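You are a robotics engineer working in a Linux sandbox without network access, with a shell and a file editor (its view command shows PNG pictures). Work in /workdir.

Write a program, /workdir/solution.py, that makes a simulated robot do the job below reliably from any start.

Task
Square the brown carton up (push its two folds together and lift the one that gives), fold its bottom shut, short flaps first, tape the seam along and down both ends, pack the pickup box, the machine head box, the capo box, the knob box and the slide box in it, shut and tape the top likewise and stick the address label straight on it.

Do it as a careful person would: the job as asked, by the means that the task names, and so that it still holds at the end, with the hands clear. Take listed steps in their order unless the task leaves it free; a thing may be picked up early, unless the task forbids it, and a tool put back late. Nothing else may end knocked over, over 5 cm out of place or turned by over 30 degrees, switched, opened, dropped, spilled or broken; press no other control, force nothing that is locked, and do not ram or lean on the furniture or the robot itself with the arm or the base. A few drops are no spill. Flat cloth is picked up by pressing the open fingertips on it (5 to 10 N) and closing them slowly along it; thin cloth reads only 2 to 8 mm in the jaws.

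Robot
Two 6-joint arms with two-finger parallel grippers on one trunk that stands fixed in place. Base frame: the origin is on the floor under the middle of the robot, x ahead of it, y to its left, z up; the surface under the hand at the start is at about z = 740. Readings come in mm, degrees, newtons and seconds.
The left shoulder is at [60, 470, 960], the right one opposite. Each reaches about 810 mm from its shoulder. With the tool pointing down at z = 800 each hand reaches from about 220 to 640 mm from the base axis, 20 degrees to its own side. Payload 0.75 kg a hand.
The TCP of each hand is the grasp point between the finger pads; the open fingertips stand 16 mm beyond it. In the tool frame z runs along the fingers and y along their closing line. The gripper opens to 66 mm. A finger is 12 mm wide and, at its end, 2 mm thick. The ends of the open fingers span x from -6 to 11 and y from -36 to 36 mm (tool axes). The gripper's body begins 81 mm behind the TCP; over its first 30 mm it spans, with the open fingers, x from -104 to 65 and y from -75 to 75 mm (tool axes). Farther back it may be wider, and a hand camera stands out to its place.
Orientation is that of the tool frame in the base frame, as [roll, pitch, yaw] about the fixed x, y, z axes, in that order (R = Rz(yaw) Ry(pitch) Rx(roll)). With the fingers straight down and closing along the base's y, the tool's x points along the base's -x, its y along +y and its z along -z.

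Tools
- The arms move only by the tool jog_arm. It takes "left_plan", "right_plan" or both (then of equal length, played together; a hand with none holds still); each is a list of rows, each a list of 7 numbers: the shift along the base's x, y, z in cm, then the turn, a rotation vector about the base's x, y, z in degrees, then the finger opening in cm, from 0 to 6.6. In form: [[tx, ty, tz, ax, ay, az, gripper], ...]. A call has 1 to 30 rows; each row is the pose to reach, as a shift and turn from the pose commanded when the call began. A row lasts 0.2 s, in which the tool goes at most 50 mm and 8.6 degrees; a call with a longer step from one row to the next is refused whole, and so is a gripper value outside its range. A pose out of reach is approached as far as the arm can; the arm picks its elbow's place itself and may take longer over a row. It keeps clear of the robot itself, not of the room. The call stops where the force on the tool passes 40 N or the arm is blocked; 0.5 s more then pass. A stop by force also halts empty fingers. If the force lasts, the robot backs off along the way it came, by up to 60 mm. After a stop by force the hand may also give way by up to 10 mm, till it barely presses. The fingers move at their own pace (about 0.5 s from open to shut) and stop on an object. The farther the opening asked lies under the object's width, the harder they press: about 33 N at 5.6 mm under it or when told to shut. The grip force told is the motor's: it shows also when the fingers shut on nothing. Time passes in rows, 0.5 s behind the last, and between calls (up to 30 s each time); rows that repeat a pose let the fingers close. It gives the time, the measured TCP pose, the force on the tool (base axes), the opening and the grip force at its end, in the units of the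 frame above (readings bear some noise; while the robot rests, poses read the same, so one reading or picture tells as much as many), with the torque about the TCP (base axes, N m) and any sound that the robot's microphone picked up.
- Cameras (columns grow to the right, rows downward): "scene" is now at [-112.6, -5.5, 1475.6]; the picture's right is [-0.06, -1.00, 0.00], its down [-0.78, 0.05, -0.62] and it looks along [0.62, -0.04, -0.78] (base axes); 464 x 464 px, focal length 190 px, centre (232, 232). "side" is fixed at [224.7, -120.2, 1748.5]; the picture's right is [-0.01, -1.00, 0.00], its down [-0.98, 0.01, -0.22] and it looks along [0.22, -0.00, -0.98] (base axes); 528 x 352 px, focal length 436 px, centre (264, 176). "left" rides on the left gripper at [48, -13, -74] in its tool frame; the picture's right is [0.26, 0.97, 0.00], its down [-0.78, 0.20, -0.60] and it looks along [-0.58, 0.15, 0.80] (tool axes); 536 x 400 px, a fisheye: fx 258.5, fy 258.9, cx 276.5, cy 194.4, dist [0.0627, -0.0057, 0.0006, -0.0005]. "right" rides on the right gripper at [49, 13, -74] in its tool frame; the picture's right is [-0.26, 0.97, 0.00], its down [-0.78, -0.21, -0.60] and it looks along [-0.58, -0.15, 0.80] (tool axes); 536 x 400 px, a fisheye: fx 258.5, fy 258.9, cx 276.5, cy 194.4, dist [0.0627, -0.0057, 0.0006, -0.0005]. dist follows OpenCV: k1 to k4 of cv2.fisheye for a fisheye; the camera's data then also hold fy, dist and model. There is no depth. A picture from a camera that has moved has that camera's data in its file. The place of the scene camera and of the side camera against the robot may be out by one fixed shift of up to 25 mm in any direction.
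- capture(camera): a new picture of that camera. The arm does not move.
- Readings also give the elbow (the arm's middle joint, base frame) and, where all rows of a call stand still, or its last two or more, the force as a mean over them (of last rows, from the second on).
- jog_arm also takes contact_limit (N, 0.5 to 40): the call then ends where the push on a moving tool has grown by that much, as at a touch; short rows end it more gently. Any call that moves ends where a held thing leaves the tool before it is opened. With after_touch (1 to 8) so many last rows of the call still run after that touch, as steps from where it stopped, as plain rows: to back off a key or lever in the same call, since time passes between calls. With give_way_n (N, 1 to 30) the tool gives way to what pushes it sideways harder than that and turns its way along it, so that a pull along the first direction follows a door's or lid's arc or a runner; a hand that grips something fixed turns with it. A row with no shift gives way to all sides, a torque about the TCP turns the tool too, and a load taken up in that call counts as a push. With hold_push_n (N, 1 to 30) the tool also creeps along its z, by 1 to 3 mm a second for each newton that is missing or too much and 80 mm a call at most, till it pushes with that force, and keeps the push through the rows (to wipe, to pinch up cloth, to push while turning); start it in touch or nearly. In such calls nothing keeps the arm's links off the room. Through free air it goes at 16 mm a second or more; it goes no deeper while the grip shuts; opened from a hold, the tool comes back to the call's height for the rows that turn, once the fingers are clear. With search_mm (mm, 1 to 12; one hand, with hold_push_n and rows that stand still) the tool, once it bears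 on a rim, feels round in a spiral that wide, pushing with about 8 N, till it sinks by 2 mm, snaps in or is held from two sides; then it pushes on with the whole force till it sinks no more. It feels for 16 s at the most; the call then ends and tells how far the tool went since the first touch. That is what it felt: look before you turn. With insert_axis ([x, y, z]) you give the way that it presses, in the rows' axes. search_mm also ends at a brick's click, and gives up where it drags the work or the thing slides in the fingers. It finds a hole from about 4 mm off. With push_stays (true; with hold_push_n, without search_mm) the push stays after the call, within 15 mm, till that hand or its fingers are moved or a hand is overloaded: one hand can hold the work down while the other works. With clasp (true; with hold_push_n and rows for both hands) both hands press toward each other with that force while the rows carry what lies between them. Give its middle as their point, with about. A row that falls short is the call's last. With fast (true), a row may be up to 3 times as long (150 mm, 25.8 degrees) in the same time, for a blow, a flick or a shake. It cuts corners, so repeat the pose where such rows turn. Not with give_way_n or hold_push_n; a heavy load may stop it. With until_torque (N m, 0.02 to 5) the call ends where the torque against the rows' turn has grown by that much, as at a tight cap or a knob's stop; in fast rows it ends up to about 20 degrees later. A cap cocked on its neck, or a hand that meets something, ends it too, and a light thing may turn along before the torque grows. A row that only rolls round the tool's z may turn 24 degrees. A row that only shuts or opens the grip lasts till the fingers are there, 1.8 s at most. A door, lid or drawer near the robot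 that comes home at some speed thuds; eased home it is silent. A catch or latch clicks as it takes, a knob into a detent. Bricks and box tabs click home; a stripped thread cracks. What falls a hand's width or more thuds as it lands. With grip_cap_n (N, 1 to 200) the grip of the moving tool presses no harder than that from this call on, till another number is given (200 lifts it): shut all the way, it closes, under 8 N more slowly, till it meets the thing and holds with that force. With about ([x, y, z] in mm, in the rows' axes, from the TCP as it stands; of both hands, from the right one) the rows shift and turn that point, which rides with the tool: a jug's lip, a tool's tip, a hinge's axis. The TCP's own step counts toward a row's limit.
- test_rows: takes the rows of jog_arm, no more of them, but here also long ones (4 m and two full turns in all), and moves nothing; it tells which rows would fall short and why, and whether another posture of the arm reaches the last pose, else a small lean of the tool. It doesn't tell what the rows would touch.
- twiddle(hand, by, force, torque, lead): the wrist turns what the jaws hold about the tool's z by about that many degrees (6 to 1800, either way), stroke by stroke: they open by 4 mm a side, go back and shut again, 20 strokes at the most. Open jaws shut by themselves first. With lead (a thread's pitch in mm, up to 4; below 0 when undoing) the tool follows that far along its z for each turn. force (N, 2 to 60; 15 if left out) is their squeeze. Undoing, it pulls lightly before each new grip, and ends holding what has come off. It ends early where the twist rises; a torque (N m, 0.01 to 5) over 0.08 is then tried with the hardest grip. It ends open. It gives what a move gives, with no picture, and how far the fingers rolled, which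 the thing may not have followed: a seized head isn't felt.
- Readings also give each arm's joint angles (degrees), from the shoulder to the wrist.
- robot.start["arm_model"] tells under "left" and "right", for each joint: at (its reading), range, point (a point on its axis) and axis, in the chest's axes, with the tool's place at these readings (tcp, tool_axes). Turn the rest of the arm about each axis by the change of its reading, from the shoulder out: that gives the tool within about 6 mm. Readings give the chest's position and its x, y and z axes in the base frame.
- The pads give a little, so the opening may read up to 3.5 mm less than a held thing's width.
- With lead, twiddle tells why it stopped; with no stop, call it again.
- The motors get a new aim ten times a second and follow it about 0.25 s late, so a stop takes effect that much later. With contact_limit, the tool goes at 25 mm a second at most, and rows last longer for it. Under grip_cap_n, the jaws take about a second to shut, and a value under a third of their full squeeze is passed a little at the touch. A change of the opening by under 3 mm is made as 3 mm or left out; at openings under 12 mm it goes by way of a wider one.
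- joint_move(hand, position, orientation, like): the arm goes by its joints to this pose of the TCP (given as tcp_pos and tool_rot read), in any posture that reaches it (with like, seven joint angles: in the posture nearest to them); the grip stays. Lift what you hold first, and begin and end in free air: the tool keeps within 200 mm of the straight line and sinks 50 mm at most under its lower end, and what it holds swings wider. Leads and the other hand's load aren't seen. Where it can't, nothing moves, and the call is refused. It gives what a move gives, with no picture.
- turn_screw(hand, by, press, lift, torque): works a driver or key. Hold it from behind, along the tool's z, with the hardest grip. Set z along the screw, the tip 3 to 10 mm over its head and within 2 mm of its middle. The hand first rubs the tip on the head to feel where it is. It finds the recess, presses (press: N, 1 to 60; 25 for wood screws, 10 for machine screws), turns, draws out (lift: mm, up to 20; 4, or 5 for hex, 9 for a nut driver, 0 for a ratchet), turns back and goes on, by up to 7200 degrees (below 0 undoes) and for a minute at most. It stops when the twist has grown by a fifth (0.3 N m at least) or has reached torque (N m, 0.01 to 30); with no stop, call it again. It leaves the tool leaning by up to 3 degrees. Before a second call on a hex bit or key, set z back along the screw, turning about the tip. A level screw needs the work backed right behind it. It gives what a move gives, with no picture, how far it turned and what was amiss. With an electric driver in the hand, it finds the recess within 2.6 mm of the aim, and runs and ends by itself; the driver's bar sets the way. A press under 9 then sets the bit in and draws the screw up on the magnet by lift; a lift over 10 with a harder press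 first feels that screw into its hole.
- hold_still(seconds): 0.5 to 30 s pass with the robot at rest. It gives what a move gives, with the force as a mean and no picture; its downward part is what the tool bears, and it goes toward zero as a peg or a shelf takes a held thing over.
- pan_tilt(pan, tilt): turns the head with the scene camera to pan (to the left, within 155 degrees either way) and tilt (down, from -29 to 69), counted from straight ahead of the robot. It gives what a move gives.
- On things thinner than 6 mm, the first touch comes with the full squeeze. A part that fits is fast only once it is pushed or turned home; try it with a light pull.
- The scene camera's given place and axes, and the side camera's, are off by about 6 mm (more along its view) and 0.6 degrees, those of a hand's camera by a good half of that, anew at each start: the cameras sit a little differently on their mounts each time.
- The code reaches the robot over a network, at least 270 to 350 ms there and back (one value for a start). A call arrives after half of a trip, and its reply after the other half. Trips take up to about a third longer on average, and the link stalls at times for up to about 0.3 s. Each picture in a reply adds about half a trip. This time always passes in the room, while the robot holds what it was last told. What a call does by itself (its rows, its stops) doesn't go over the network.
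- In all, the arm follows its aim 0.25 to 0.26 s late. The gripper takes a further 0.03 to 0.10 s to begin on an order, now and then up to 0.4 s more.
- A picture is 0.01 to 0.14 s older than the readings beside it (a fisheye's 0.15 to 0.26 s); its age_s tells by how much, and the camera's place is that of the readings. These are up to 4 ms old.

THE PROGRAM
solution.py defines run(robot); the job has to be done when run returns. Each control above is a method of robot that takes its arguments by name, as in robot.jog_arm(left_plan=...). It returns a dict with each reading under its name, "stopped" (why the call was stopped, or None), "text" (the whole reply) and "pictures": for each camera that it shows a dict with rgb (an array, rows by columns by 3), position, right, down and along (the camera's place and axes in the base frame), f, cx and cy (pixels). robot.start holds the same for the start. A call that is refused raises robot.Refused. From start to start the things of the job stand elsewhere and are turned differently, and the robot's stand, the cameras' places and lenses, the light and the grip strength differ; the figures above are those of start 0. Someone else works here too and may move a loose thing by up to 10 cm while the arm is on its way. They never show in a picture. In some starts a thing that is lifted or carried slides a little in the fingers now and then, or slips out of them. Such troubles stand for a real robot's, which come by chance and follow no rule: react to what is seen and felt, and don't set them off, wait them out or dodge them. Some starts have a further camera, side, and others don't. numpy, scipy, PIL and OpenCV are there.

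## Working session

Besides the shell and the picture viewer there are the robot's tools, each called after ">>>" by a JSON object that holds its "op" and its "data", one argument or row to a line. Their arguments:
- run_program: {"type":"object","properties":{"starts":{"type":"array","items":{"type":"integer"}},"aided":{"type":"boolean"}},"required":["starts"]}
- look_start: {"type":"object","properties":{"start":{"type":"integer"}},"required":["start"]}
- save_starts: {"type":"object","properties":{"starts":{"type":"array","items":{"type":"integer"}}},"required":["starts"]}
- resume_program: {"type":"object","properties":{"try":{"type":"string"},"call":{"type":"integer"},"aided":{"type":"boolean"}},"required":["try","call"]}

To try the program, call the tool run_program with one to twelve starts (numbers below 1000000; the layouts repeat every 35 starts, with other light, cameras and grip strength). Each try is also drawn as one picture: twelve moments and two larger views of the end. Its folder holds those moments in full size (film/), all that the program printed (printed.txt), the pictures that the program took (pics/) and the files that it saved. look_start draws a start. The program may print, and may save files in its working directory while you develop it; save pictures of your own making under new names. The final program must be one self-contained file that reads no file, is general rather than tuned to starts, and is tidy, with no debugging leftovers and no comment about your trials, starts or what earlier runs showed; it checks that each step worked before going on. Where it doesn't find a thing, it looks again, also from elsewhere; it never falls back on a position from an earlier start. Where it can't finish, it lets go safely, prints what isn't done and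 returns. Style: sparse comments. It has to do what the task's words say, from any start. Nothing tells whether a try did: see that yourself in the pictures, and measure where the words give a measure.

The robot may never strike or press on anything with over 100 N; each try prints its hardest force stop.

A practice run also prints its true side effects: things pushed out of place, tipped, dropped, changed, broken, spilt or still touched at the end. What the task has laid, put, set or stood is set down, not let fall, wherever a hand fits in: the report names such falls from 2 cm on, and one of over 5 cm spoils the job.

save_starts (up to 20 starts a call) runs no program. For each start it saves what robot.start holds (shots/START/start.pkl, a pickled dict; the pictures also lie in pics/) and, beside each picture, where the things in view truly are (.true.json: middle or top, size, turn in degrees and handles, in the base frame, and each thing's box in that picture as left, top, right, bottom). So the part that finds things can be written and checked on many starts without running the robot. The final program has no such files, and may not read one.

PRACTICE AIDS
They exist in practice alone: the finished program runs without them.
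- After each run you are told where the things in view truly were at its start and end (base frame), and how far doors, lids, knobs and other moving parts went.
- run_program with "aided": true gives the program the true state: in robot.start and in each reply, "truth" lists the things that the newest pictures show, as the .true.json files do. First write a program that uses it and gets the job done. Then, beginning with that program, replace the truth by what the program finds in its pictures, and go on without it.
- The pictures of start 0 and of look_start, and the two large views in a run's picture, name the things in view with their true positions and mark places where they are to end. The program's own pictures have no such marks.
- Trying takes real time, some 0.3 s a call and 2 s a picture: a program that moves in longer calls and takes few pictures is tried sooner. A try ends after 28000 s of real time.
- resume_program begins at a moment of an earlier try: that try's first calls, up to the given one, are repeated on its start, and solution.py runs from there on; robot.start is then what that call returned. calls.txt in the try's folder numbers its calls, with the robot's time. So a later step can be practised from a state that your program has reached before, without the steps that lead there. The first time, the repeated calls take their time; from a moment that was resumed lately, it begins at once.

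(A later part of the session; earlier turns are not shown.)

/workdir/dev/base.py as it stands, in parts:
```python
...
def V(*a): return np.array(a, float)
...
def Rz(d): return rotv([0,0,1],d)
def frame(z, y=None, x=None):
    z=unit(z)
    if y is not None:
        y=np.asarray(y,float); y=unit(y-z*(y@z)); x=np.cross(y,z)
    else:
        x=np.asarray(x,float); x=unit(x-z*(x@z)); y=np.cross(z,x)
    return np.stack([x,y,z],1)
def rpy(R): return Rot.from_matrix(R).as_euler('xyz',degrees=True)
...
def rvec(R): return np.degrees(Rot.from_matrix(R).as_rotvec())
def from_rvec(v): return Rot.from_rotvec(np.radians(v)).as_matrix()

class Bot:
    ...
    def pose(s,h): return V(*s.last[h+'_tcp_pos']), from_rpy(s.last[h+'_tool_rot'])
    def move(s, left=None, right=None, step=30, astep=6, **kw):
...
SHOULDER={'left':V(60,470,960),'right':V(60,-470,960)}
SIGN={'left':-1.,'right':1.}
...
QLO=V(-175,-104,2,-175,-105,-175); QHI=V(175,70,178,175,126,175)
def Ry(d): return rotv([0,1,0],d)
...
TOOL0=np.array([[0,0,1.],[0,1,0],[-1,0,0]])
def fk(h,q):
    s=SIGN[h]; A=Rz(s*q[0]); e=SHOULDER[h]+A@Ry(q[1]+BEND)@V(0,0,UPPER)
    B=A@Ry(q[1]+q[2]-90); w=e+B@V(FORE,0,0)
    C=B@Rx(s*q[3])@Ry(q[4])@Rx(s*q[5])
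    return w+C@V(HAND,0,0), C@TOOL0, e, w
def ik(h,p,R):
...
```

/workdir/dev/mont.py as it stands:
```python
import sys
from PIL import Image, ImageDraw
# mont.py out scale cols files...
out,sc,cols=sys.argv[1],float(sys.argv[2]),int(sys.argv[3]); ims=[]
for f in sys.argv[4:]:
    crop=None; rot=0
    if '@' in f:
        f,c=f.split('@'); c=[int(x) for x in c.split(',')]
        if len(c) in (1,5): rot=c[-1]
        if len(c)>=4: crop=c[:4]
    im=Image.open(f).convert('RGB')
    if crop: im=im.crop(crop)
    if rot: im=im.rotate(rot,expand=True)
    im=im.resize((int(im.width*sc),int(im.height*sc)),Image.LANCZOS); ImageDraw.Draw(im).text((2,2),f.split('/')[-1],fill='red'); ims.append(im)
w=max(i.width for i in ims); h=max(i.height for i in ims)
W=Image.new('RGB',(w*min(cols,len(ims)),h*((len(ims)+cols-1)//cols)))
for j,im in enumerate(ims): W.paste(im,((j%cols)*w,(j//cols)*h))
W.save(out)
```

View /workdir/v/a.png

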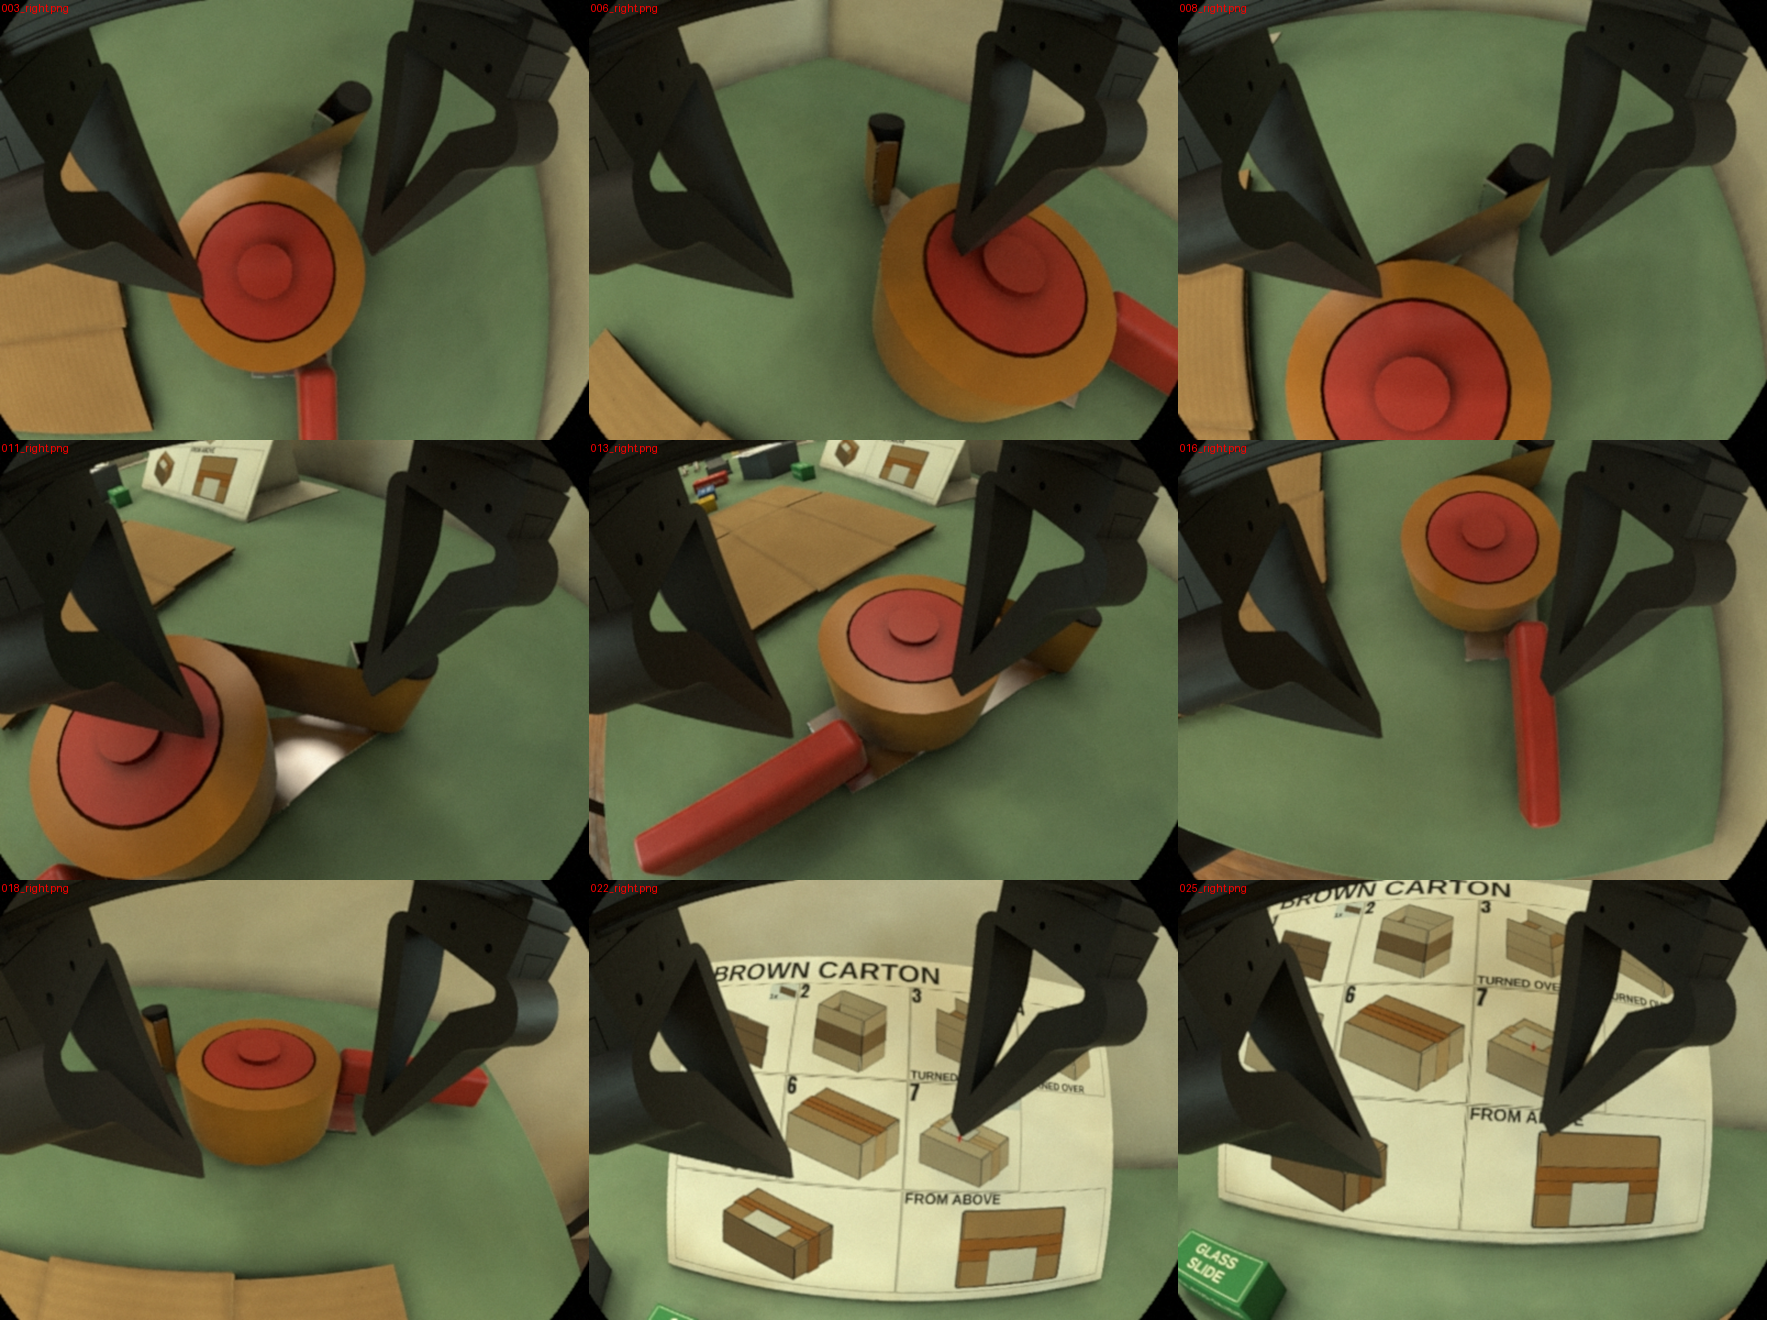

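```bash
cd /workdir; P=runs/004_start0/pics; python3 dev/mont.py v/a.png 4 2 $P/008_right.png@170,170,350,290,180 $P/006_right.png@180,190,360,310,180 $P/003_right.png@170,220,350,340,180 $P/011_right.png@120,120,300,240,180
```

```text
(no output)
```

View /workdir/v/a.png

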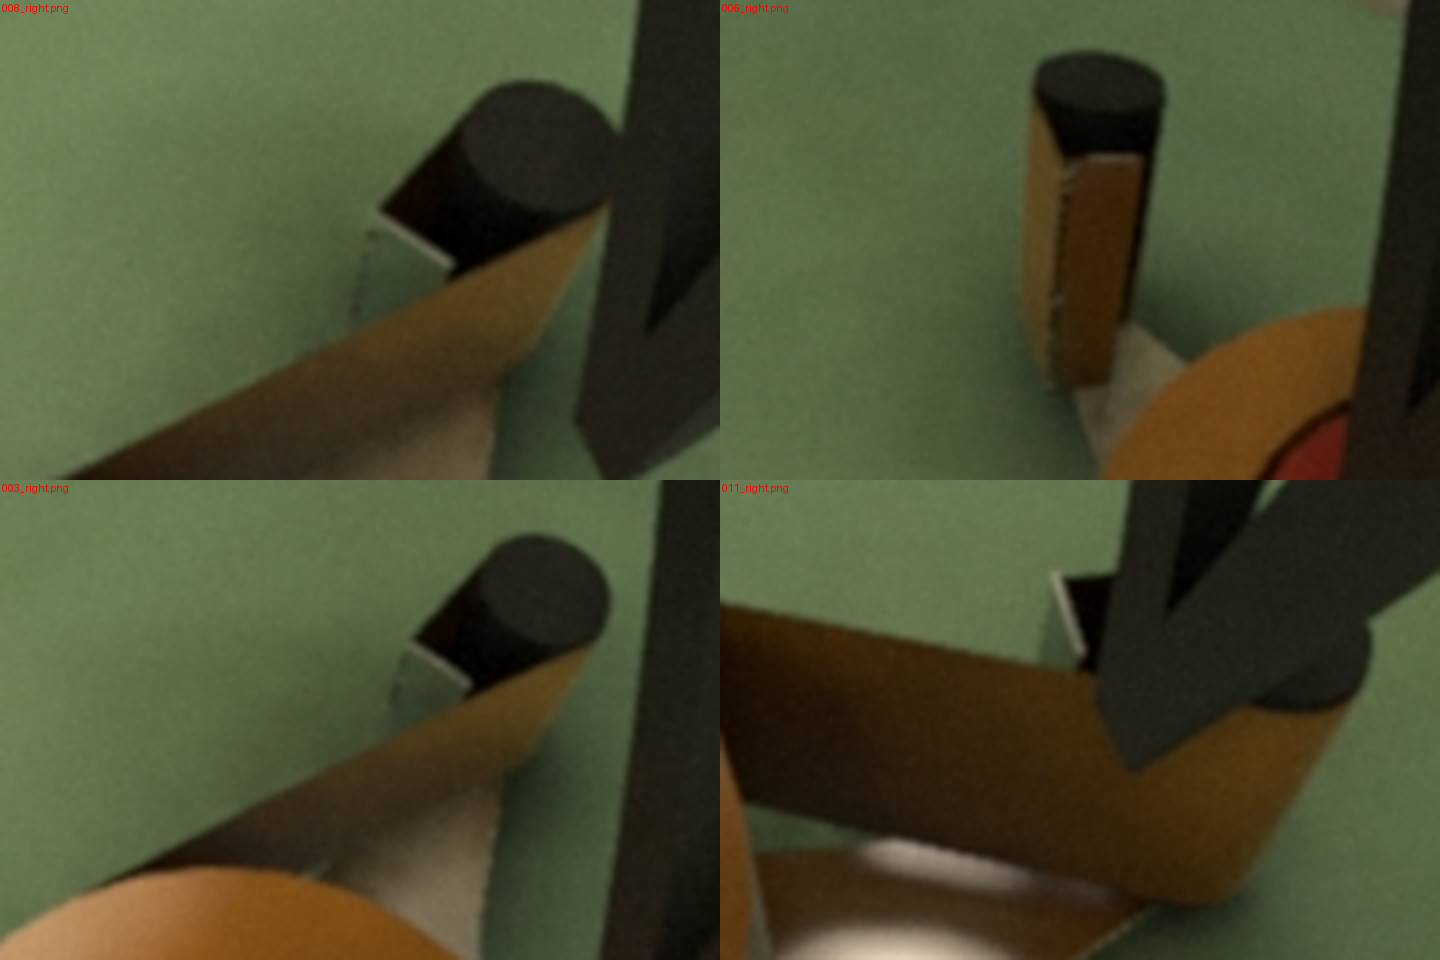

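```bash
cd /workdir; cat > dev/e3.py <<'E'
import pickle
def tr(r,name):
    for t in r.get('truth',[]):
        if t['name']==name: return t
def exact(b,h,p,R,g=None,n=2):
    b.move(**{h:(p,R) if g is None else (p,R,g)})
    for i in range(n):
        pm,Rm=b.pose(h); pc,Rc=b.cmd[h]
        b.move(**{h:(pc+(p-pm),R@Rm.T@Rc)})
def run(robot):
    b=Bot(robot); log=[]
    rng=np.random.default_rng(1)
    for h,name in (('right','slide box'),('left','capo box')):
        t=tr(robot.start,name); c=V(*t['centre']); yaw=t['yaw']
        head=np.degrees(np.arctan2(*(c-SHOULDER[h])[[1,0]]))
        yaw=head+(yaw-head+90)%180-90
        R=Rz(yaw)@frame([0.3,0,-1],y=[0,1,0])
        b.move(**{h:(c+V(0,0,120),R)})
        exact(b,h,c+V(0,0,50),R)
        exact(b,h,c+V(0,0,8),R)
        b.move(**{h:(*b.cmd[h],0)}); b.move(**{h:(*b.cmd[h],0)})
        print(h,b.last[h+'_gripper_width'],b.last[h+'_grip_force'],b.pose(h)[0],tr(b.last,name))
        b.move(**{h:(b.cmd[h][0]+V(0,0,150),b.cmd[h][1])})
        robot.capture(camera=h)
        s=-SIGN[h]
        q=np.array(b.last[h+'_joint angles'])[[0,1,3,4,5,6]]
        for i in range(70):
            for k in range(10000):
                big=i%3==0
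                q2=q+rng.uniform(-1,1,6)*(V(25,20,30,40,30,60) if big else V(5,4,5,8,8,10))
                if np.any(q2<QLO+10) or np.any(q2>QHI-10) or q2[4]<20 or abs(q2[3])>70 or abs(q2[5])>130: continue
                ok=True
                p0,R0=b.cmd[h]; p1,R1,e,w=fk(h,q2)
                if not(890<p1[2]<1100 and 280<p1[0]<560 and -60<s*p1[1]<600 and w[2]>900 and np.linalg.norm(w-SHOULDER[h])<590): continue
                if np.linalg.norm(p1-b.pose('left' if h=='right' else 'right')[0])<280: continue
                break
            q=q2; r=b.move(**{h:(p1,R1)})
            if 'out of reach' in r['text']: print(i,[l for l in r['text'].split('\n') if 'reach' in l])
            log.append(dict(h=h,cmd=b.cmd[h],q=r[h+'_joint angles'],pose=b.pose(h),f=r[h+'_contact_force'],m=r[h+'_moment'],t=tr(r,name),short='out of reach' in r['text']))
        b.move(**{h:(V(350,s*520,1050),frame([0,0,-1],y=[0,1,0]))})
    pickle.dump(log,open('log.pkl','wb'))
E
cat dev/base.py dev/e3.py > solution.py
```

```text
(no output)
```

>>> {"op": "run_program", "data": {
  "starts": [5],
  "aided": true
}}

```text
start 5: the program ran to its end; ended at 285 s after 164 calls; force stops 0; side effects: pc slide is still touched; picture: runs/005_start5/film.png
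truly, at the start (base frame, mm): brown carton middle [460.0, -280.0, 742.0], turned -90.0 degrees; pickup box middle [329.0, 28.0, 759.0], turned -58.0 degrees; brown carton inside top [415.0, -280.0, 823.0], turned -90.0 degrees; machine head box middle [469.0, 115.0, 756.0], turned -24.0 degrees; capo box middle [329.0, -99.0, 753.0], turned -145.0 degrees; knob box middle [475.0, -88.0, 754.0], turned 3.0 degrees; slide box middle [638.0, -185.0, 756.0], turned 67.0 degrees; address label middle [570.0, 20.0, 815.0], turned -90.0 degrees; brown carton back wall middle [460.0, -440.0, 751.0], turned to 178.0 degrees (shut 90.0, open 0.0); brown carton back bottom flap middle [369.0, -440.0, 751.0], turned to 0.0 degrees (shut 90.0, open 0.0); brown carton back top flap middle [551.0, -440.0, 751.0], turned to 0.0 degrees (shut 90.0, open 0.0); brown carton left wall middle [460.0, -240.0, 748.0], turned to 2.0 degrees (shut 90.0, open 0.0); brown carton front bottom flap middle [369.0, -280.0, 742.0], turned to 0.0 degrees (shut 90.0, open 0.0); brown carton left bottom flap middle [373.0, -240.0, 748.0], turned to 0.0 degrees (shut 90.0, open 0.0); brown carton front top flap middle [551.0, -280.0, 742.0], turned to 0.0 degrees (shut 90.0, open 0.0); label feeder middle [596.0, 20.0, 777.0], turned -90.0 degrees
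truly, at the end (base frame, mm): brown carton middle [460.0, -280.0, 742.0], turned -90.0 degrees; pickup box middle [329.0, 28.0, 759.0], turned -58.0 degrees; brown carton inside top [415.0, -280.0, 823.0], turned -90.0 degrees; machine head box middle [469.0, 115.0, 756.0], turned -24.0 degrees; capo box middle [317.0, -91.0, 753.0], turned -139.0 degrees; knob box middle [475.0, -88.0, 754.0], turned 3.0 degrees; slide box middle [336.0, -526.0, 987.0], turned -3.0 degrees; address label middle [570.0, 20.0, 815.0], turned -90.0 degrees; brown carton back bottom flap middle [369.0, -440.0, 751.0], turned to 0.0 degrees (shut 90.0, open 0.0); brown carton back wall middle [460.0, -440.0, 751.0], turned to 178.0 degrees (shut 90.0, open 0.0); machine head middle [348.0, 588.0, 765.0], turned 0.0 degrees; machine head middle [404.0, 588.0, 765.0], turned 0.0 degrees; machine head middle [348.0, 693.0, 765.0], turned 0.0 degrees; machine head middle [404.0, 693.0, 765.0], turned 0.0 degrees; brown carton back top flap middle [551.0, -440.0, 751.0], turned to 0.0 degrees (shut 90.0, open 0.0); red tape gun middle [499.0, -701.0, 769.0], turned 10.0 degrees
truly, parts that move: brown carton back wall turns from 90 (shut) to 0 (open) degrees: 178 at the start, 178 to 178 on the way, 178 at the end; brown carton back bottom flap turns from 90 (shut) to 0 (open) degrees: 0 at the start, 0 to 0 on the way, 0 at the end; brown carton back top flap turns from 90 (shut) to 0 (open) degrees: 0 at the start, 0 to 0 on the way, 0 at the end; brown carton left wall turns from 90 (shut) to 0 (open) degrees: 2 at the start, 2 to 2 on the way, 2 at the end; brown carton front bottom flap turns from 90 (shut) to 0 (open) degrees: 0 at the start, 0 to 0 on the way, 0 at the end; brown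 carton left bottom flap turns from 90 (shut) to 0 (open) degrees: 0 at the start, 0 to 0 on the way, 0 at the end; brown carton front top flap turns from 90 (shut) to 0 (open) degrees: 0 at the start, 0 to 0 on the way, 0 at the end; brown carton left top flap turns from 90 (shut) to 0 (open) degrees: 0 at the start, 0 to 0 on the way, 0 at the end
right 31.0 32.7 [ 638.8 -185.7  770.2] {'name': 'slide box', 'centre': [640.0, -186.0, 756.0], 'size': [72.0, 32.0, 32.0], 'yaw': 66.0, 'tilt': 0, 'foot_top_z': [740.0, 772.0]}
left 0.0 25.5 [332.3 -81.  783.7] {'name': 'capo box', 'centre': [317.0, -91.0, 753.0], 'size': [78.0, 42.0, 26.0], 'yaw': -139.0, 'tilt': 0, 'foot_top_z': [740.0, 766.0]}
```

```bash
cd /workdir; ls runs/005_start5 ; cat > dev/an1.py <<'E'
import sys,pickle,glob; sys.path.insert(0,'dev')
from base import *
np.set_printoptions(precision=2,suppress=True,linewidth=200)
L=pickle.load(open(glob.glob(sys.argv[1]+'/**/log.pkl',recursive=True)[0],'rb'))
for h in ('right','left'):
    E=[e for e in L if e['h']==h]
    Q=np.array([np.array(e['q'])[[0,1,3,4,5,6]] for e in E])
    C=np.array([min(ik(h,*e['cmd']),key=lambda q:np.abs(q-Q[i]).max()) for i,e in enumerate(E)])
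    print(h,sum(e['short'] for e in E))
    for i in range(1,16): print((C[i]-C[i-1]).round(0),Q[i]-C[i],E[i]['pose'][0]-E[i]['cmd'][0],E[i]['f'], (E[i]['pose'][1].T@(V(*E[i]['t']['centre'])-E[i]['pose'][0])).round(1) if h=='right' else '')
E
python3 dev/an1.py runs/005_start5
```

```text
calls.txt
film
film.png
log.pkl
pics
printed.txt
solution.py
right 0
[-1. -1. -3.  3.  1. -7.] [ -0.22  -0.73  15.8    0.88 -13.03   2.95] [-15.89  -9.53 -73.33] [0.5, 0.8, -2.3] [ 3.9 -0.4 14.6]
[ 1.  1. -1. -1.  8. -2.] [ -0.51  -1.79  15.35   1.55 -13.3    3.26] [-10.85  -8.28 -62.18] [5.1, 2.7, -1.0] [ 3.8 -0.6 14.7]
[-1. -9. 13. -9. -4. 38.] [  0.16   0.55  12.18   0.99 -11.31   4.11] [-11.94  -6.02 -66.83] [5.8, 3.8, -1.9] [ 2.5 -0.3 14.2]
[-1.  0.  3.  5.  3.  4.] [  0.2    0.11  10.99   0.16 -11.45   3.11] [ -9.24  -6.28 -58.14] [4.3, 3.2, -0.9] [ 3.2 -0.1 13.7]
[-4. -3. -4. -6.  1. -8.] [ -0.03  -0.36  14.86   1.34 -12.29   4.96] [-14.25  -7.72 -70.79] [-0.7, -0.3, -3.4] [ 3.1  0.  14.1]
[ 12.  -3.  27. -20. -16.  20.] [ 0.04  1.67  6.95  0.36 -7.9   6.27] [ -9.36  -7.55 -48.27] [1.7, 1.4, 0.4] [ 3.1  0.1 15. ]
[ 3. -2. -2. -8. -6. -3.] [-0.01  3.48  8.52  0.02 -6.92  7.78] [-15.38 -13.2  -69.01] [-0.9, -0.1, -1.4] [ 3.4  0.3 14.8]
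[-4. -4.  3.  6. -6. -3.] [ 0.34  3.41  8.11 -1.42 -8.1   7.52] [-11.07  -7.31 -65.33] [5.7, 4.5, -1.5] [ 4.1  0.1 14.3]
[-12. -14.  28.  39.  17. -24.] [ -0.13   4.47   5.08  -0.28 -10.01   1.5 ] [ -7.74  -5.75 -52.86] [4.1, 2.4, -3.0] [ 3.3  0.6 13.9]
[ -5.  -3.   5.   1.  -6. -10.] [-0.42  4.67  5.29 -0.25 -9.7   1.3 ] [-10.8   -6.83 -51.26] [4.9, 0.6, -2.1] [ 4.   0.2 14.2]
[-4.  3. -2.  4.  7. -3.] [-0.57  3.04  5.69 -0.39 -9.9   0.61] [-11.91  -6.65 -46.71] [-4.0, -1.7, -0.4] [ 3.6 -0.5 13.7]
[ 17.   4. -13. -28. -23. -42.] [-1.08  2.94  6.08  1.03 -7.66  3.83] [-13.28 -10.49 -51.13] [-1.3, -0.3, -0.8] [ 3.4  0.5 14. ]
[ 4. -1.  1. -6.  6. 10.] [-0.84  3.79  6.11  0.98 -8.71  4.69] [ -9.88  -8.8  -58.11] [3.9, 2.5, -2.1] [ 3.7  0.5 14. ]
[-3.  3.  4. -5. -2.  4.] [-0.36  2.73  4.7   0.79 -7.47  5.12] [ -9.97  -4.26 -44.23] [0.9, 0.7, 1.5] [ 3.2  0.7 14.3]
[-19.  -6. -28.  12.  28.   4.] [ -0.44  -0.18  12.65   1.92 -10.75   4.43] [-10.72  -4.79 -63.44] [-1.3, 0.0, -2.9] [ 2.9 -0.2 14.1]
left 0
[-0.  3. -2. -2. -0. -9.] [ -7.53 -22.34  36.98  -7.51 -24.92  81.84] [  6.82 101.45  12.1 ] [1.5, -0.2, 1.3] 
[-2. -2.  2. -1. -6.  1.] [ -7.64 -20.37  35.34  -7.12 -24.06  81.48] [  4.14 102.19   5.5 ] [-2.5, 1.4, -0.5] 
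[ -9. -19.  25. -21. -24.  29.] [ -8.43  -8.47  18.68 -10.63 -16.17  86.99] [  6.61 100.65  -6.64] [3.2, -2.2, -0.4] 
[ 3.  2.  1. -8.  1.  9.] [ -8.44 -10.35  19.02 -12.65 -15.62  89.57] [  9.29 101.76  12.8 ] [1.0, 0.1, 1.6] 
[ 4.  4.  3. -5.  5.  2.] [ -8.57 -10.83  20.9  -14.18 -15.89  91.63] [ 10.13 103.3   12.83] [0.4, -0.4, 1.0] 
[  0. -12.  12. -15.   5. -10.] [-10.26  -9.47  19.9  -14.05 -17.74  91.76] [ 10.51 100.09  -1.7 ] [4.0, -2.1, -0.8] 
[-4. -3.  4.  6. -1. -5.] [-10.57  -9.18  17.57 -13.85 -17.96  88.75] [  9.76 100.72   2.15] [3.8, -1.5, -1.2] 
[-4.  4.  0. -8.  2.  5.] [-11.2   -9.44  17.26 -14.78 -17.77  90.  ] [  5.17 102.46   9.18] [-4.1, 1.0, -0.5] 
[ 17. -14.   1.  35.  -9.  -5.] [ -9.02 -13.44  19.69 -10.32 -13.72  83.38] [  9.33 104.37   2.39] [1.0, -1.1, -2.3] 
[ 4. -2. -0. -2. -1. -1.] [ -8.87 -14.82  20.67  -9.32 -14.04  84.36] [ 10.27 102.63   4.93] [4.0, -3.7, 0.0] 
[ 5.  2. -5.  2. -8. -8.] [ -8.18 -17.46  25.16  -8.36 -16.02  86.19] [  6.96 106.57   2.24] [-0.9, 0.1, -1.9] 
[ -4.  -5.  20.  13. -23.   5.] [ -8.77 -14.24  19.53  -9.15 -12.07  86.01] [  8.46 102.32   4.63] [4.1, -3.4, 0.1] 
[-3. -2.  1.  6. -2.  0.] [ -9.02 -13.7   18.6   -7.69 -10.71  84.77] [  5.94 103.29   1.28] [1.2, -1.7, -1.1] 
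[-4.  2. -3. -2. -4.  0.] [ -9.5  -13.9   18.47  -6.77 -11.4   84.68] [  1.94 104.79   8.46] [-4.1, 2.3, -2.0] 
[-10.  -1.  -4.   9.  11.   4.] [ -9.68 -11.13  13.51  -7.31  -7.84  82.29] [  4.47 103.04   8.94] [-3.7, 1.5, -1.3] 
```

```bash
cd /workdir; cat > dev/an2.py <<'E'
import sys,pickle,glob; sys.path.insert(0,'dev')
from base import *
from scipy.optimize import least_squares
np.set_printoptions(precision=2,suppress=True,linewidth=200)
L=pickle.load(open(glob.glob(sys.argv[1]+'/**/log.pkl',recursive=True)[0],'rb'))
for h in sys.argv[2:]:
    E=[e for e in L if e['h']==h and e['t']]
    D=np.array([e['pose'][1].T@(V(*e['t']['centre'])-e['pose'][0]) for e in E]); print(D.mean(0),D.std(0),D.min(0),D.max(0))
    def res(x):
        o=[]
        for e in E:
            R=e['pose'][1]@from_rvec(x)@TOOL0.T@Ry(-90)
            tilt=np.degrees(np.arccos(abs(R[2,2]))); yaw=np.degrees(np.arctan2(R[1,0],R[0,0]))
            o.append([tilt-e['t']['tilt'],((yaw-e['t']['yaw']+90)%180-90)*np.hypot(R[1,0],R[0,0])])
        return np.array(o).ravel()
    s=least_squares(res,V(0,15,0),loss='soft_l1'); r=res(s.x).reshape(-1,2); print(s.x,np.median(abs(r),0)); print(r[:40].T.round(1)); print([e['t']['tilt'] for e in E][:40]); print(E[5]['t'])
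    Q=np.array([np.array(e['q'])[[0,1,3,4,5,6]] for e in E]); print(Q.min(0),Q.max(0))
E
python3 dev/an2.py runs/005_start5 right
```

```text
[ 3.31  0.17 14.04] [0.39 0.47 0.49] [ 2.34 -0.87 12.93] [ 4.09  1.16 15.05]
[-0.43 17.31  0.82] [0.29 0.19]
[[-0.3 -0.3  0.  -0.5  0.   0.1  0.3 -0.2  0.4 -0.2 -0.1  0.2 -0.3 -0.3  0.  -0.   0.4  0.4  0.4 -0.1  0.  -0.4  0.5 -0.2  0.3  0.   0.5  0.4 -0.   0.4 -0.5 -0.  -0.   0.3  0.3 -0.5 -0.5  0.1 -0.3
  -0.4]
 [-0.   0.2 -0.5 -0.2 -0.4 -0.1  0.4  0.4  0.3 -0.3 -0.2 -0.3 -0.1 -0.2  0.1 -0.1 -0.2 -0.3 -0.4  0.  -0.1  0.   0.2  0.2 -0.2  0.2 -0.1 -0.2 -0.1 -0.3 -0.2 -0.2 -0.2  0.1  0.3  0.5  0.   0.3  0.5
   0.4]]
[40, 37, 42, 48, 50, 49, 61, 62, 53, 63, 58, 63, 45, 54, 59, 50, 53, 53, 57, 51, 51, 38, 40, 33, 32, 40, 42, 29, 27, 30, 67, 64, 57, 70, 65, 64, 56, 54, 52, 28]
{'name': 'slide box', 'centre': [473.0, -333.0, 892.0], 'size': [72.0, 32.0, 32.0], 'yaw': 32.0, 'tilt': 49, 'foot_top_z': [852.0, 932.0]}
[-14.8  -7.   53.2 -54.4  63.  -79.7] [ 47.6  52.5 115.   56.6 106.  132.4]
```

```bash
cd /workdir; cat > dev/cam.py <<'E'
class Cam:
    def __init__(s,p):
        s.rgb=p.get('rgb'); s.pos=np.array(p['position'],float)
        u,_,vt=np.linalg.svd(np.stack([p['right'],p['down'],p['along']],1)); s.R=u@vt
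        s.f=V(p['f'],p.get('fy',p['f'])); s.c=V(p['cx'],p['cy'])
        s.k=np.array(p['dist'],float) if p.get('model')=='fisheye' else None
    def project(s,P):
        X=(np.asarray(P,float)-s.pos)@s.R
        if s.k is None: return X[...,:2]/np.maximum(X[...,2:],1e-6)*s.f+s.c-0.5
        r=np.maximum(np.hypot(X[...,0],X[...,1]),1e-9); t=np.arctan2(r,X[...,2]); t2=t*t
        d=t*(1+t2*(s.k[0]+t2*(s.k[1]+t2*(s.k[2]+t2*s.k[3]))))
        return X[...,:2]*(d/r)[...,None]*s.f+s.c-0.5
    def rays(s,uv):
        m=(np.asarray(uv,float)+0.5-s.c)/s.f
        if s.k is None: X=np.concatenate([m,np.ones_like(m[...,:1])],-1)
        else:
            d=np.maximum(np.linalg.norm(m,axis=-1),1e-9); t=d.copy()
            for _ in range(8):
                t2=t*t; t=d/(1+t2*(s.k[0]+t2*(s.k[1]+t2*(s.k[2]+t2*s.k[3]))))
            X=np.concatenate([m*(np.sin(t)/d)[...,None],np.cos(t)[...,None]],-1)
        X=X@s.R.T
        return X/np.linalg.norm(X,axis=-1,keepdims=True)
    def on_plane(s,uv,z):
        d=s.rays(uv); return s.pos+d*((z-s.pos[2])/d[...,2])[...,None]
E
cat dev/lib0.py dev/kin.py dev/cam.py > dev/base.py
cat > dev/an3.py <<'E'
import sys,pickle,json; sys.path.insert(0,'dev')
from base import *
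from scipy.optimize import least_squares
import itertools
np.set_printoptions(precision=1,suppress=True,linewidth=200)
def corners(t):
    R=Rz(t['yaw']); return np.array([V(*t['centre'])+R@(V(*t['size'])*V(*k)/2) for k in itertools.product((-1,1),repeat=3)])
for i in range(0,35,2):
    s=pickle.load(open(f'shots/{i}/start.pkl','rb')); line=f'{i:2d}'
    for c in ('left','right','scene','side'):
        T=[t for t in json.load(open(f'shots/{i}/pics/000_{c}.true.json'))['things'] if 'box' in t and ('box' in t['name'] or 'label' in t['name']) and 'size' in t]
        H,W=s['pictures'][c]['rgb'].shape[:2]
        T=[t for t in T if t['box'][0]>1 and t['box'][1]>1 and t['box'][2]<W-2 and t['box'][3]<H-2]
        if len(T)<2: line+=f' {c} -'; continue
        def res(x):
            cam=Cam(s['pictures'][c]); cam.R=cam.R@from_rvec(x[:3]); cam.pos=cam.pos+x[3:]
            o=[]
            for t in T:
                uv=cam.project(corners(t))+0.5; o+=[*(uv.min(0)-t['box'][:2]),*(uv.max(0)-t['box'][2:])]
            return np.r_[o,x[3:]/8]
        r=least_squares(res,np.zeros(6),loss='soft_l1'); line+=f' {c}({len(T)}) {r.x} e{np.abs(r.fun).mean():.1f}'
    print(line)
E
python3 dev/an3.py
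```

```text
 0 left(6) [-2.   0.3 -1.4 -0.9 -1.7 -7.5] e0.9 right - scene(6) [ 1.  -0.9 -0.4 -2.7 -1.4  2.6] e0.6 side(6) [ 0.4 -0.8  0.1  2.8  0.4  1.3] e2.6
 2 left(5) [-0.9 -1.7 -1.6 -8.2 -3.2 -1.2] e0.9 right(3) [   9.6    9.    13.    -5.2 -146.8    2.1] e13.4 scene(7) [-0.1 -1.3  0.4 -4.8 -2.6  4.7] e0.5 side(7) [-0.4 -0.4 -0.1 -4.  -0.1 10.1] e3.5
 4 left(4) [ 2.1  0.1 -2.7  3.7 -0.4  0.6] e0.4 right(2) [-1.2 -0.6  0.4 -3.8  4.8 -3.6] e5.2 scene(6) [ 0.6 -0.6  0.8  1.  -0.3 -5.2] e0.8 side(6) [-0.3 -0.4 -0.  -0.2  1.7  2.8] e0.9
 6 left - right(2) [ -4.6   1.4  -2.9 -14.8  -1.4  -8.2] e5.2 scene(6) [ 0.7  0.5  0.6 -4.  -0.5  3.4] e0.3 side(6) [ 0.7  0.6 -0.3 -0.6 -1.   0.9] e0.3
 8 left(6) [-0.5 -3.4 -0.9 -6.4  5.7 -4.3] e0.8 right(2) [-16.5   1.7  -4.3 -90.6  -1.    2. ] e9.1 scene(7) [ 0.1  0.6 -0.8 -1.3 -0.5  2.8] e0.3 side(7) [ 0.8  0.6  0.5 -0.7  0.9  5.5] e1.7
10 left(5) [-3.   0.4 -0.5 -7.2 -5.4 -7.6] e0.8 right(2) [-1.  -3.9 -0.4 -1.8 31.3 -8.8] e5.9 scene(6) [-0.7 -1.3  0.2 -7.7  2.1  6.2] e0.6 side(6) [-0.9 -0.7 -0.  -1.6  0.8  5. ] e1.2
12 left(4) [ 3.4 -1.   1.5  0.2  3.   0.6] e1.0 right - scene(7) [ 0.9 -0.2  0.2  7.6  1.4 -3.1] e0.4 side(7) [ 0.5 -0.8  0.7 -1.7 -1.7  5.8] e1.3
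14 left(6) [-1.3  1.1 -0.7 -0.2 -1.6 -9.6] e0.9 right(5) [-3.5  3.5 -1.3 -3.   9.2 -2.8] e10.3 scene(7) [-0.5 -0.7  0.1 -8.6  1.5  7.1] e0.5 side(7) [ 0.  -0.7 -0.3  0.8 -0.2 -1.7] e1.5
16 left(6) [ 0.8 -2.2  0.1 -2.2  4.2  2.7] e1.4 right(4) [ -19.4    1.8   11.2 -134.9   36.6 -136.7] e8.1 scene(6) [ 0.4 -0.5  0.   2.4  1.2 -3.9] e0.3 side(5) [ 0.5 -0.9  0.3 -1.1  1.   2.6] e0.7
18 left(6) [ 0.6  4.9 -0.2  5.   2.8 -2.8] e2.2 right(2) [-1.8  1.1  4.1 -7.   4.  -0.8] e2.7 scene(7) [ 0.7  0.3  0.5 -4.9 -0.4  2.1] e0.4 side(7) [-0.4  0.3 -0.6 -2.8 -2.9 14.7] e0.7
20 left(5) [-1.5 -0.6  1.2 -6.6  0.3  2.9] e0.4 right(2) [-5.1 -9.3 -1.7 -0.6 58.8 -1.4] e1.9 scene(6) [ 0.9 -0.7 -0.   2.   1.  -1.3] e0.3 side(6) [ 0.5 -0.1 -0.   1.8  2.9 -1.6] e0.6
22 left - right - scene(6) [-0.1 -0.   0.2 -9.8  1.3  4.5] e0.3 side(6) [ 0.1  0.6 -0.4 -3.6  0.9 10.8] e0.4
24 left(4) [-3.9 -0.7  5.7  0.2 -2.2 -0.1] e3.8 right(5) [ -5.4  -7.7   7.6 -57.2  13.6  -7.1] e9.0 scene(7) [  0.9   1.2   0.2 -10.6  -2.4  11.3] e0.5 side(7) [-0.1  0.2 -0.5 -2.1 -1.8  8.6] e0.8
26 left - right - scene(6) [-0.2  0.2  0.4 -0.8  1.3  0.3] e0.2 side(6) [-0.4 -0.4  0.  -0.4  1.   3.3] e0.3
28 left(7) [ 0.1 -0.4 -4.3 -0.6 -6.7 -1.2] e1.6 right(5) [-3.1 -0.2 -2.3 -1.5 15.6 -0.8] e5.3 scene(7) [-0.9 -0.1  0.2 -2.4  0.9  2.4] e0.3 side(6) [ 0.2 -0.5 -0.1 -1.9 -1.2  7.7] e0.5
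30 left(5) [-3.   0.1  3.2 -3.6 -1.6 -9.9] e0.7 right - scene(6) [ 0.6  1.3 -0.4  2.4 -3.8 -2.2] e0.4 side(6) [ 0.6 -0.3 -0.2  0.7  0.1  6.6] e1.9
32 left(7) [2.5 1.6 0.1 5.2 4.3 2.5] e0.8 right - scene(7) [ 0.9 -0.4 -0.2 -9.6  1.7 10.2] e0.5 side(7) [-0.3  0.  -0.5 -2.3  0.8 13.8] e2.1
34 left(7) [-0.4 -0.5 -0.1 -8.4  1.1  4.7] e2.5 right(3) [ -8.2   0.8  -7.3 -10.1   6.6   3. ] e5.6 scene(7) [-0.1 -0.2  0.  -7.1  1.5 12.9] e0.5 side(7) [-0.5 -1.  -0.1 -2.1 -0.2 11.1] e1.4
```

```bash
cd /workdir; cat > dev/e4.py <<'E'
import pickle
def run(robot):
    b=Bot(robot); log=[]
    rng=np.random.default_rng(1)
    for h in ('right','left'):
        s=-SIGN[h]
        p,R=V(380,s*300,1000),frame([0.3,0,-1],y=[0,1,0])
        b.last=robot.joint_move(hand=h,position=list(p),orientation=list(rpy(R))); b.cmd[h]=(p,R)
        print(b.last['text'][-600:] if h=='right' else '')
        q=ik(h,p,R)[0]
        for i in range(60):
            for k in range(10000):
                big=i%3!=0
                q2=q+rng.uniform(-1,1,6)*(V(25,20,30,40,30,60) if big else V(3,3,3,4,4,4))
                if np.any(q2<QLO+10) or np.any(q2>QHI-10) or q2[4]<15 or abs(q2[3])>80 or abs(q2[5])>130: continue
                p0,R0=b.cmd[h]; p1,R1,e,w=fk(h,q2)
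                if not(900<p1[2]<1100 and 280<p1[0]<600 and -100<s*p1[1]<600 and w[2]>900 and np.linalg.norm(w-SHOULDER[h])<595): continue
                if np.linalg.norm(p1-b.pose('left' if h=='right' else 'right')[0])<250: continue
                break
            n=max(2,int(np.abs(q2-q).max()/3.5)+1); rows=[]; pc,Rc=b.cmd[h]
            for k in range(1,n+1):
                p,R,_,_=fk(h,q+(q2-q)*k/n); rows.append([*((p-pc)/10),*rvec(R@Rc.T),6.6])
            try: r=b.last=robot.jog_arm(**{h+'_plan':np.array(rows).tolist()})
            except robot.Refused as e: print(e); continue
            b.cmd[h]=(p,R)
            if 'out of reach' in r['text']: print(i,[l for l in r['text'].split('\n') if 'reach' in l])
            r2=robot.hold_still(seconds=1.0) if i%4==0 else r
            log.append(dict(h=h,q0=q,qc=q2,q=r[h+'_joint angles'],q_late=r2[h+'_joint angles'],pose=b.pose(h),f=r[h+'_contact_force'],m=r[h+'_moment'],short='out of reach' in r['text']))
            q=q2
        b.move(**{h:(V(350,s*520,1050),frame([0,0,-1],y=[0,1,0]))})
    pickle.dump(log,open('log.pkl','wb'))
E
cat dev/base.py dev/e4.py > solution.py
cat > dev/an4.py <<'E'
import sys,pickle,glob; sys.path.insert(0,'dev')
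from base import *
np.set_printoptions(precision=2,suppress=True,linewidth=200)
import matplotlib; matplotlib.use('Agg'); import matplotlib.pyplot as plt
E
python3 dev/an4.py; pip list 2>/dev/null | head -40
```

```text
Traceback (most recent call last):
  File "/workdir/dev/an4.py", line 4, in <module>
    import matplotlib; matplotlib.use('Agg'); import matplotlib.pyplot as plt
    ^^^^^^^^^^^^^^^^^
ModuleNotFoundError: No module named 'matplotlib'
```

>>> {"op": "run_program", "data": {
  "starts": [20]
}}

```text
start 20: the program ran to its end; ended at 350 s after 154 calls; force stops 0; side effects: none; picture: runs/006_start20/film.png
truly, at the start (base frame, mm): brown carton middle [449.0, -114.0, 742.0], turned -72.0 degrees; pickup box middle [465.0, 287.0, 759.0], turned 102.0 degrees; brown carton inside top [407.0, -128.0, 823.0], turned -72.0 degrees; machine head box middle [428.0, 164.0, 756.0], turned 68.0 degrees; capo box middle [327.0, 122.0, 753.0], turned 124.0 degrees; knob box middle [588.0, 58.0, 754.0], turned -26.0 degrees; slide box middle [621.0, -58.0, 756.0], turned -55.0 degrees; address label middle [580.0, 274.0, 815.0], turned -99.0 degrees; brown carton left bottom flap middle [353.0, -104.0, 748.0], turned to 0.0 degrees (shut 90.0, open 0.0); brown carton front bottom flap middle [362.0, -143.0, 742.0], turned to 0.0 degrees (shut 90.0, open 0.0); brown carton left wall middle [436.0, -76.0, 748.0], turned to 2.0 degrees (shut 90.0, open 0.0); brown carton back bottom flap middle [413.0, -295.0, 751.0], turned to 0.0 degrees (shut 90.0, open 0.0); brown carton back wall middle [499.0, -266.0, 751.0], turned to 178.0 degrees (shut 90.0, open 0.0); brown carton left top flap middle [519.0, -49.0, 748.0], turned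 to 0.0 degrees (shut 90.0, open 0.0); brown carton front top flap middle [536.0, -86.0, 742.0], turned to 0.0 degrees (shut 90.0, open 0.0); brown carton back top flap middle [586.0, -237.0, 751.0], turned to 0.0 degrees (shut 90.0, open 0.0)
truly, at the end (base frame, mm): brown carton middle [449.0, -114.0, 742.0], turned -72.0 degrees; pickup box middle [465.0, 287.0, 759.0], turned 102.0 degrees; brown carton inside top [407.0, -128.0, 823.0], turned -72.0 degrees; machine head box middle [428.0, 164.0, 756.0], turned 68.0 degrees; capo box middle [327.0, 122.0, 753.0], turned 124.0 degrees; knob box middle [588.0, 58.0, 754.0], turned -26.0 degrees; slide box middle [621.0, -58.0, 756.0], turned -55.0 degrees; address label middle [580.0, 274.0, 815.0], turned -99.0 degrees; brown carton back bottom flap middle [413.0, -295.0, 751.0], turned to 0.0 degrees (shut 90.0, open 0.0); red tape gun middle [584.0, -495.0, 769.0], turned 7.0 degrees; machine head middle [348.0, 788.0, 765.0], turned 0.0 degrees; machine head middle [404.0, 788.0, 765.0], turned 0.0 degrees; brown carton back wall middle [499.0, -266.0, 751.0], turned to 178.0 degrees (shut 90.0, open 0.0)
truly, parts that move: brown carton left bottom flap turns from 90 (shut) to 0 (open) degrees: 0 at the start, 0 to 0 on the way, 0 at the end; brown carton front bottom flap turns from 90 (shut) to 0 (open) degrees: 0 at the start, 0 to 0 on the way, 0 at the end; brown carton left wall turns from 90 (shut) to 0 (open) degrees: 2 at the start, 2 to 2 on the way, 2 at the end; brown carton back bottom flap turns from 90 (shut) to 0 (open) degrees: 0 at the start, 0 to 0 on the way, 0 at the end; brown carton back wall turns from 90 (shut) to 0 (open) degrees: 178 at the start, 178 to 178 on the way, 178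 at the end; brown carton left top flap turns from 90 (shut) to 0 (open) degrees: 0 at the start, 0 to 0 on the way, 0 at the end; brown carton front top flap turns from 90 (shut) to 0 (open) degrees: 0 at the start, 0 to 0 on the way, 0 at the end; brown carton back top flap turns from 90 (shut) to 0 (open) degrees: 0 at the start, 0 to 0 on the way, 0 at the end
0.7]
left_moment: [0.02, -0.06, 0.0]
left_gripper_width: 66.0
left_grip_force: 0.2
left_joint angles: [50.9, 11.9, 0.0, 77.9, 0.0, 90.8, 50.8]
left_elbow: [135.8, 377.0, 1241.0]
right_tcp_pos: [380.0, -298.0, 989.3]
right_tool_rot: [-179.1, 15.0, -179.8]
right_contact_force: [4.4, 3.3, 1.0]
right_moment: [-0.05, 0.06, -0.02]
right_gripper_width: 66.0
right_grip_force: 0.0
right_joint angles: [33.1, -5.2, 0.0, 111.1, -9.9, 62.4, 36.7]
right_elbow: [87.0, -453.0, 1264.0]
chest position: [-0.1, 0.0, 960.1]
chest axes: [[1.0, 0.0, 0.0], [0.0, 1.0, 0.0], [0.0, 0.0, 1.0]]
head pan, tilt: [7.5, 53.1]
```

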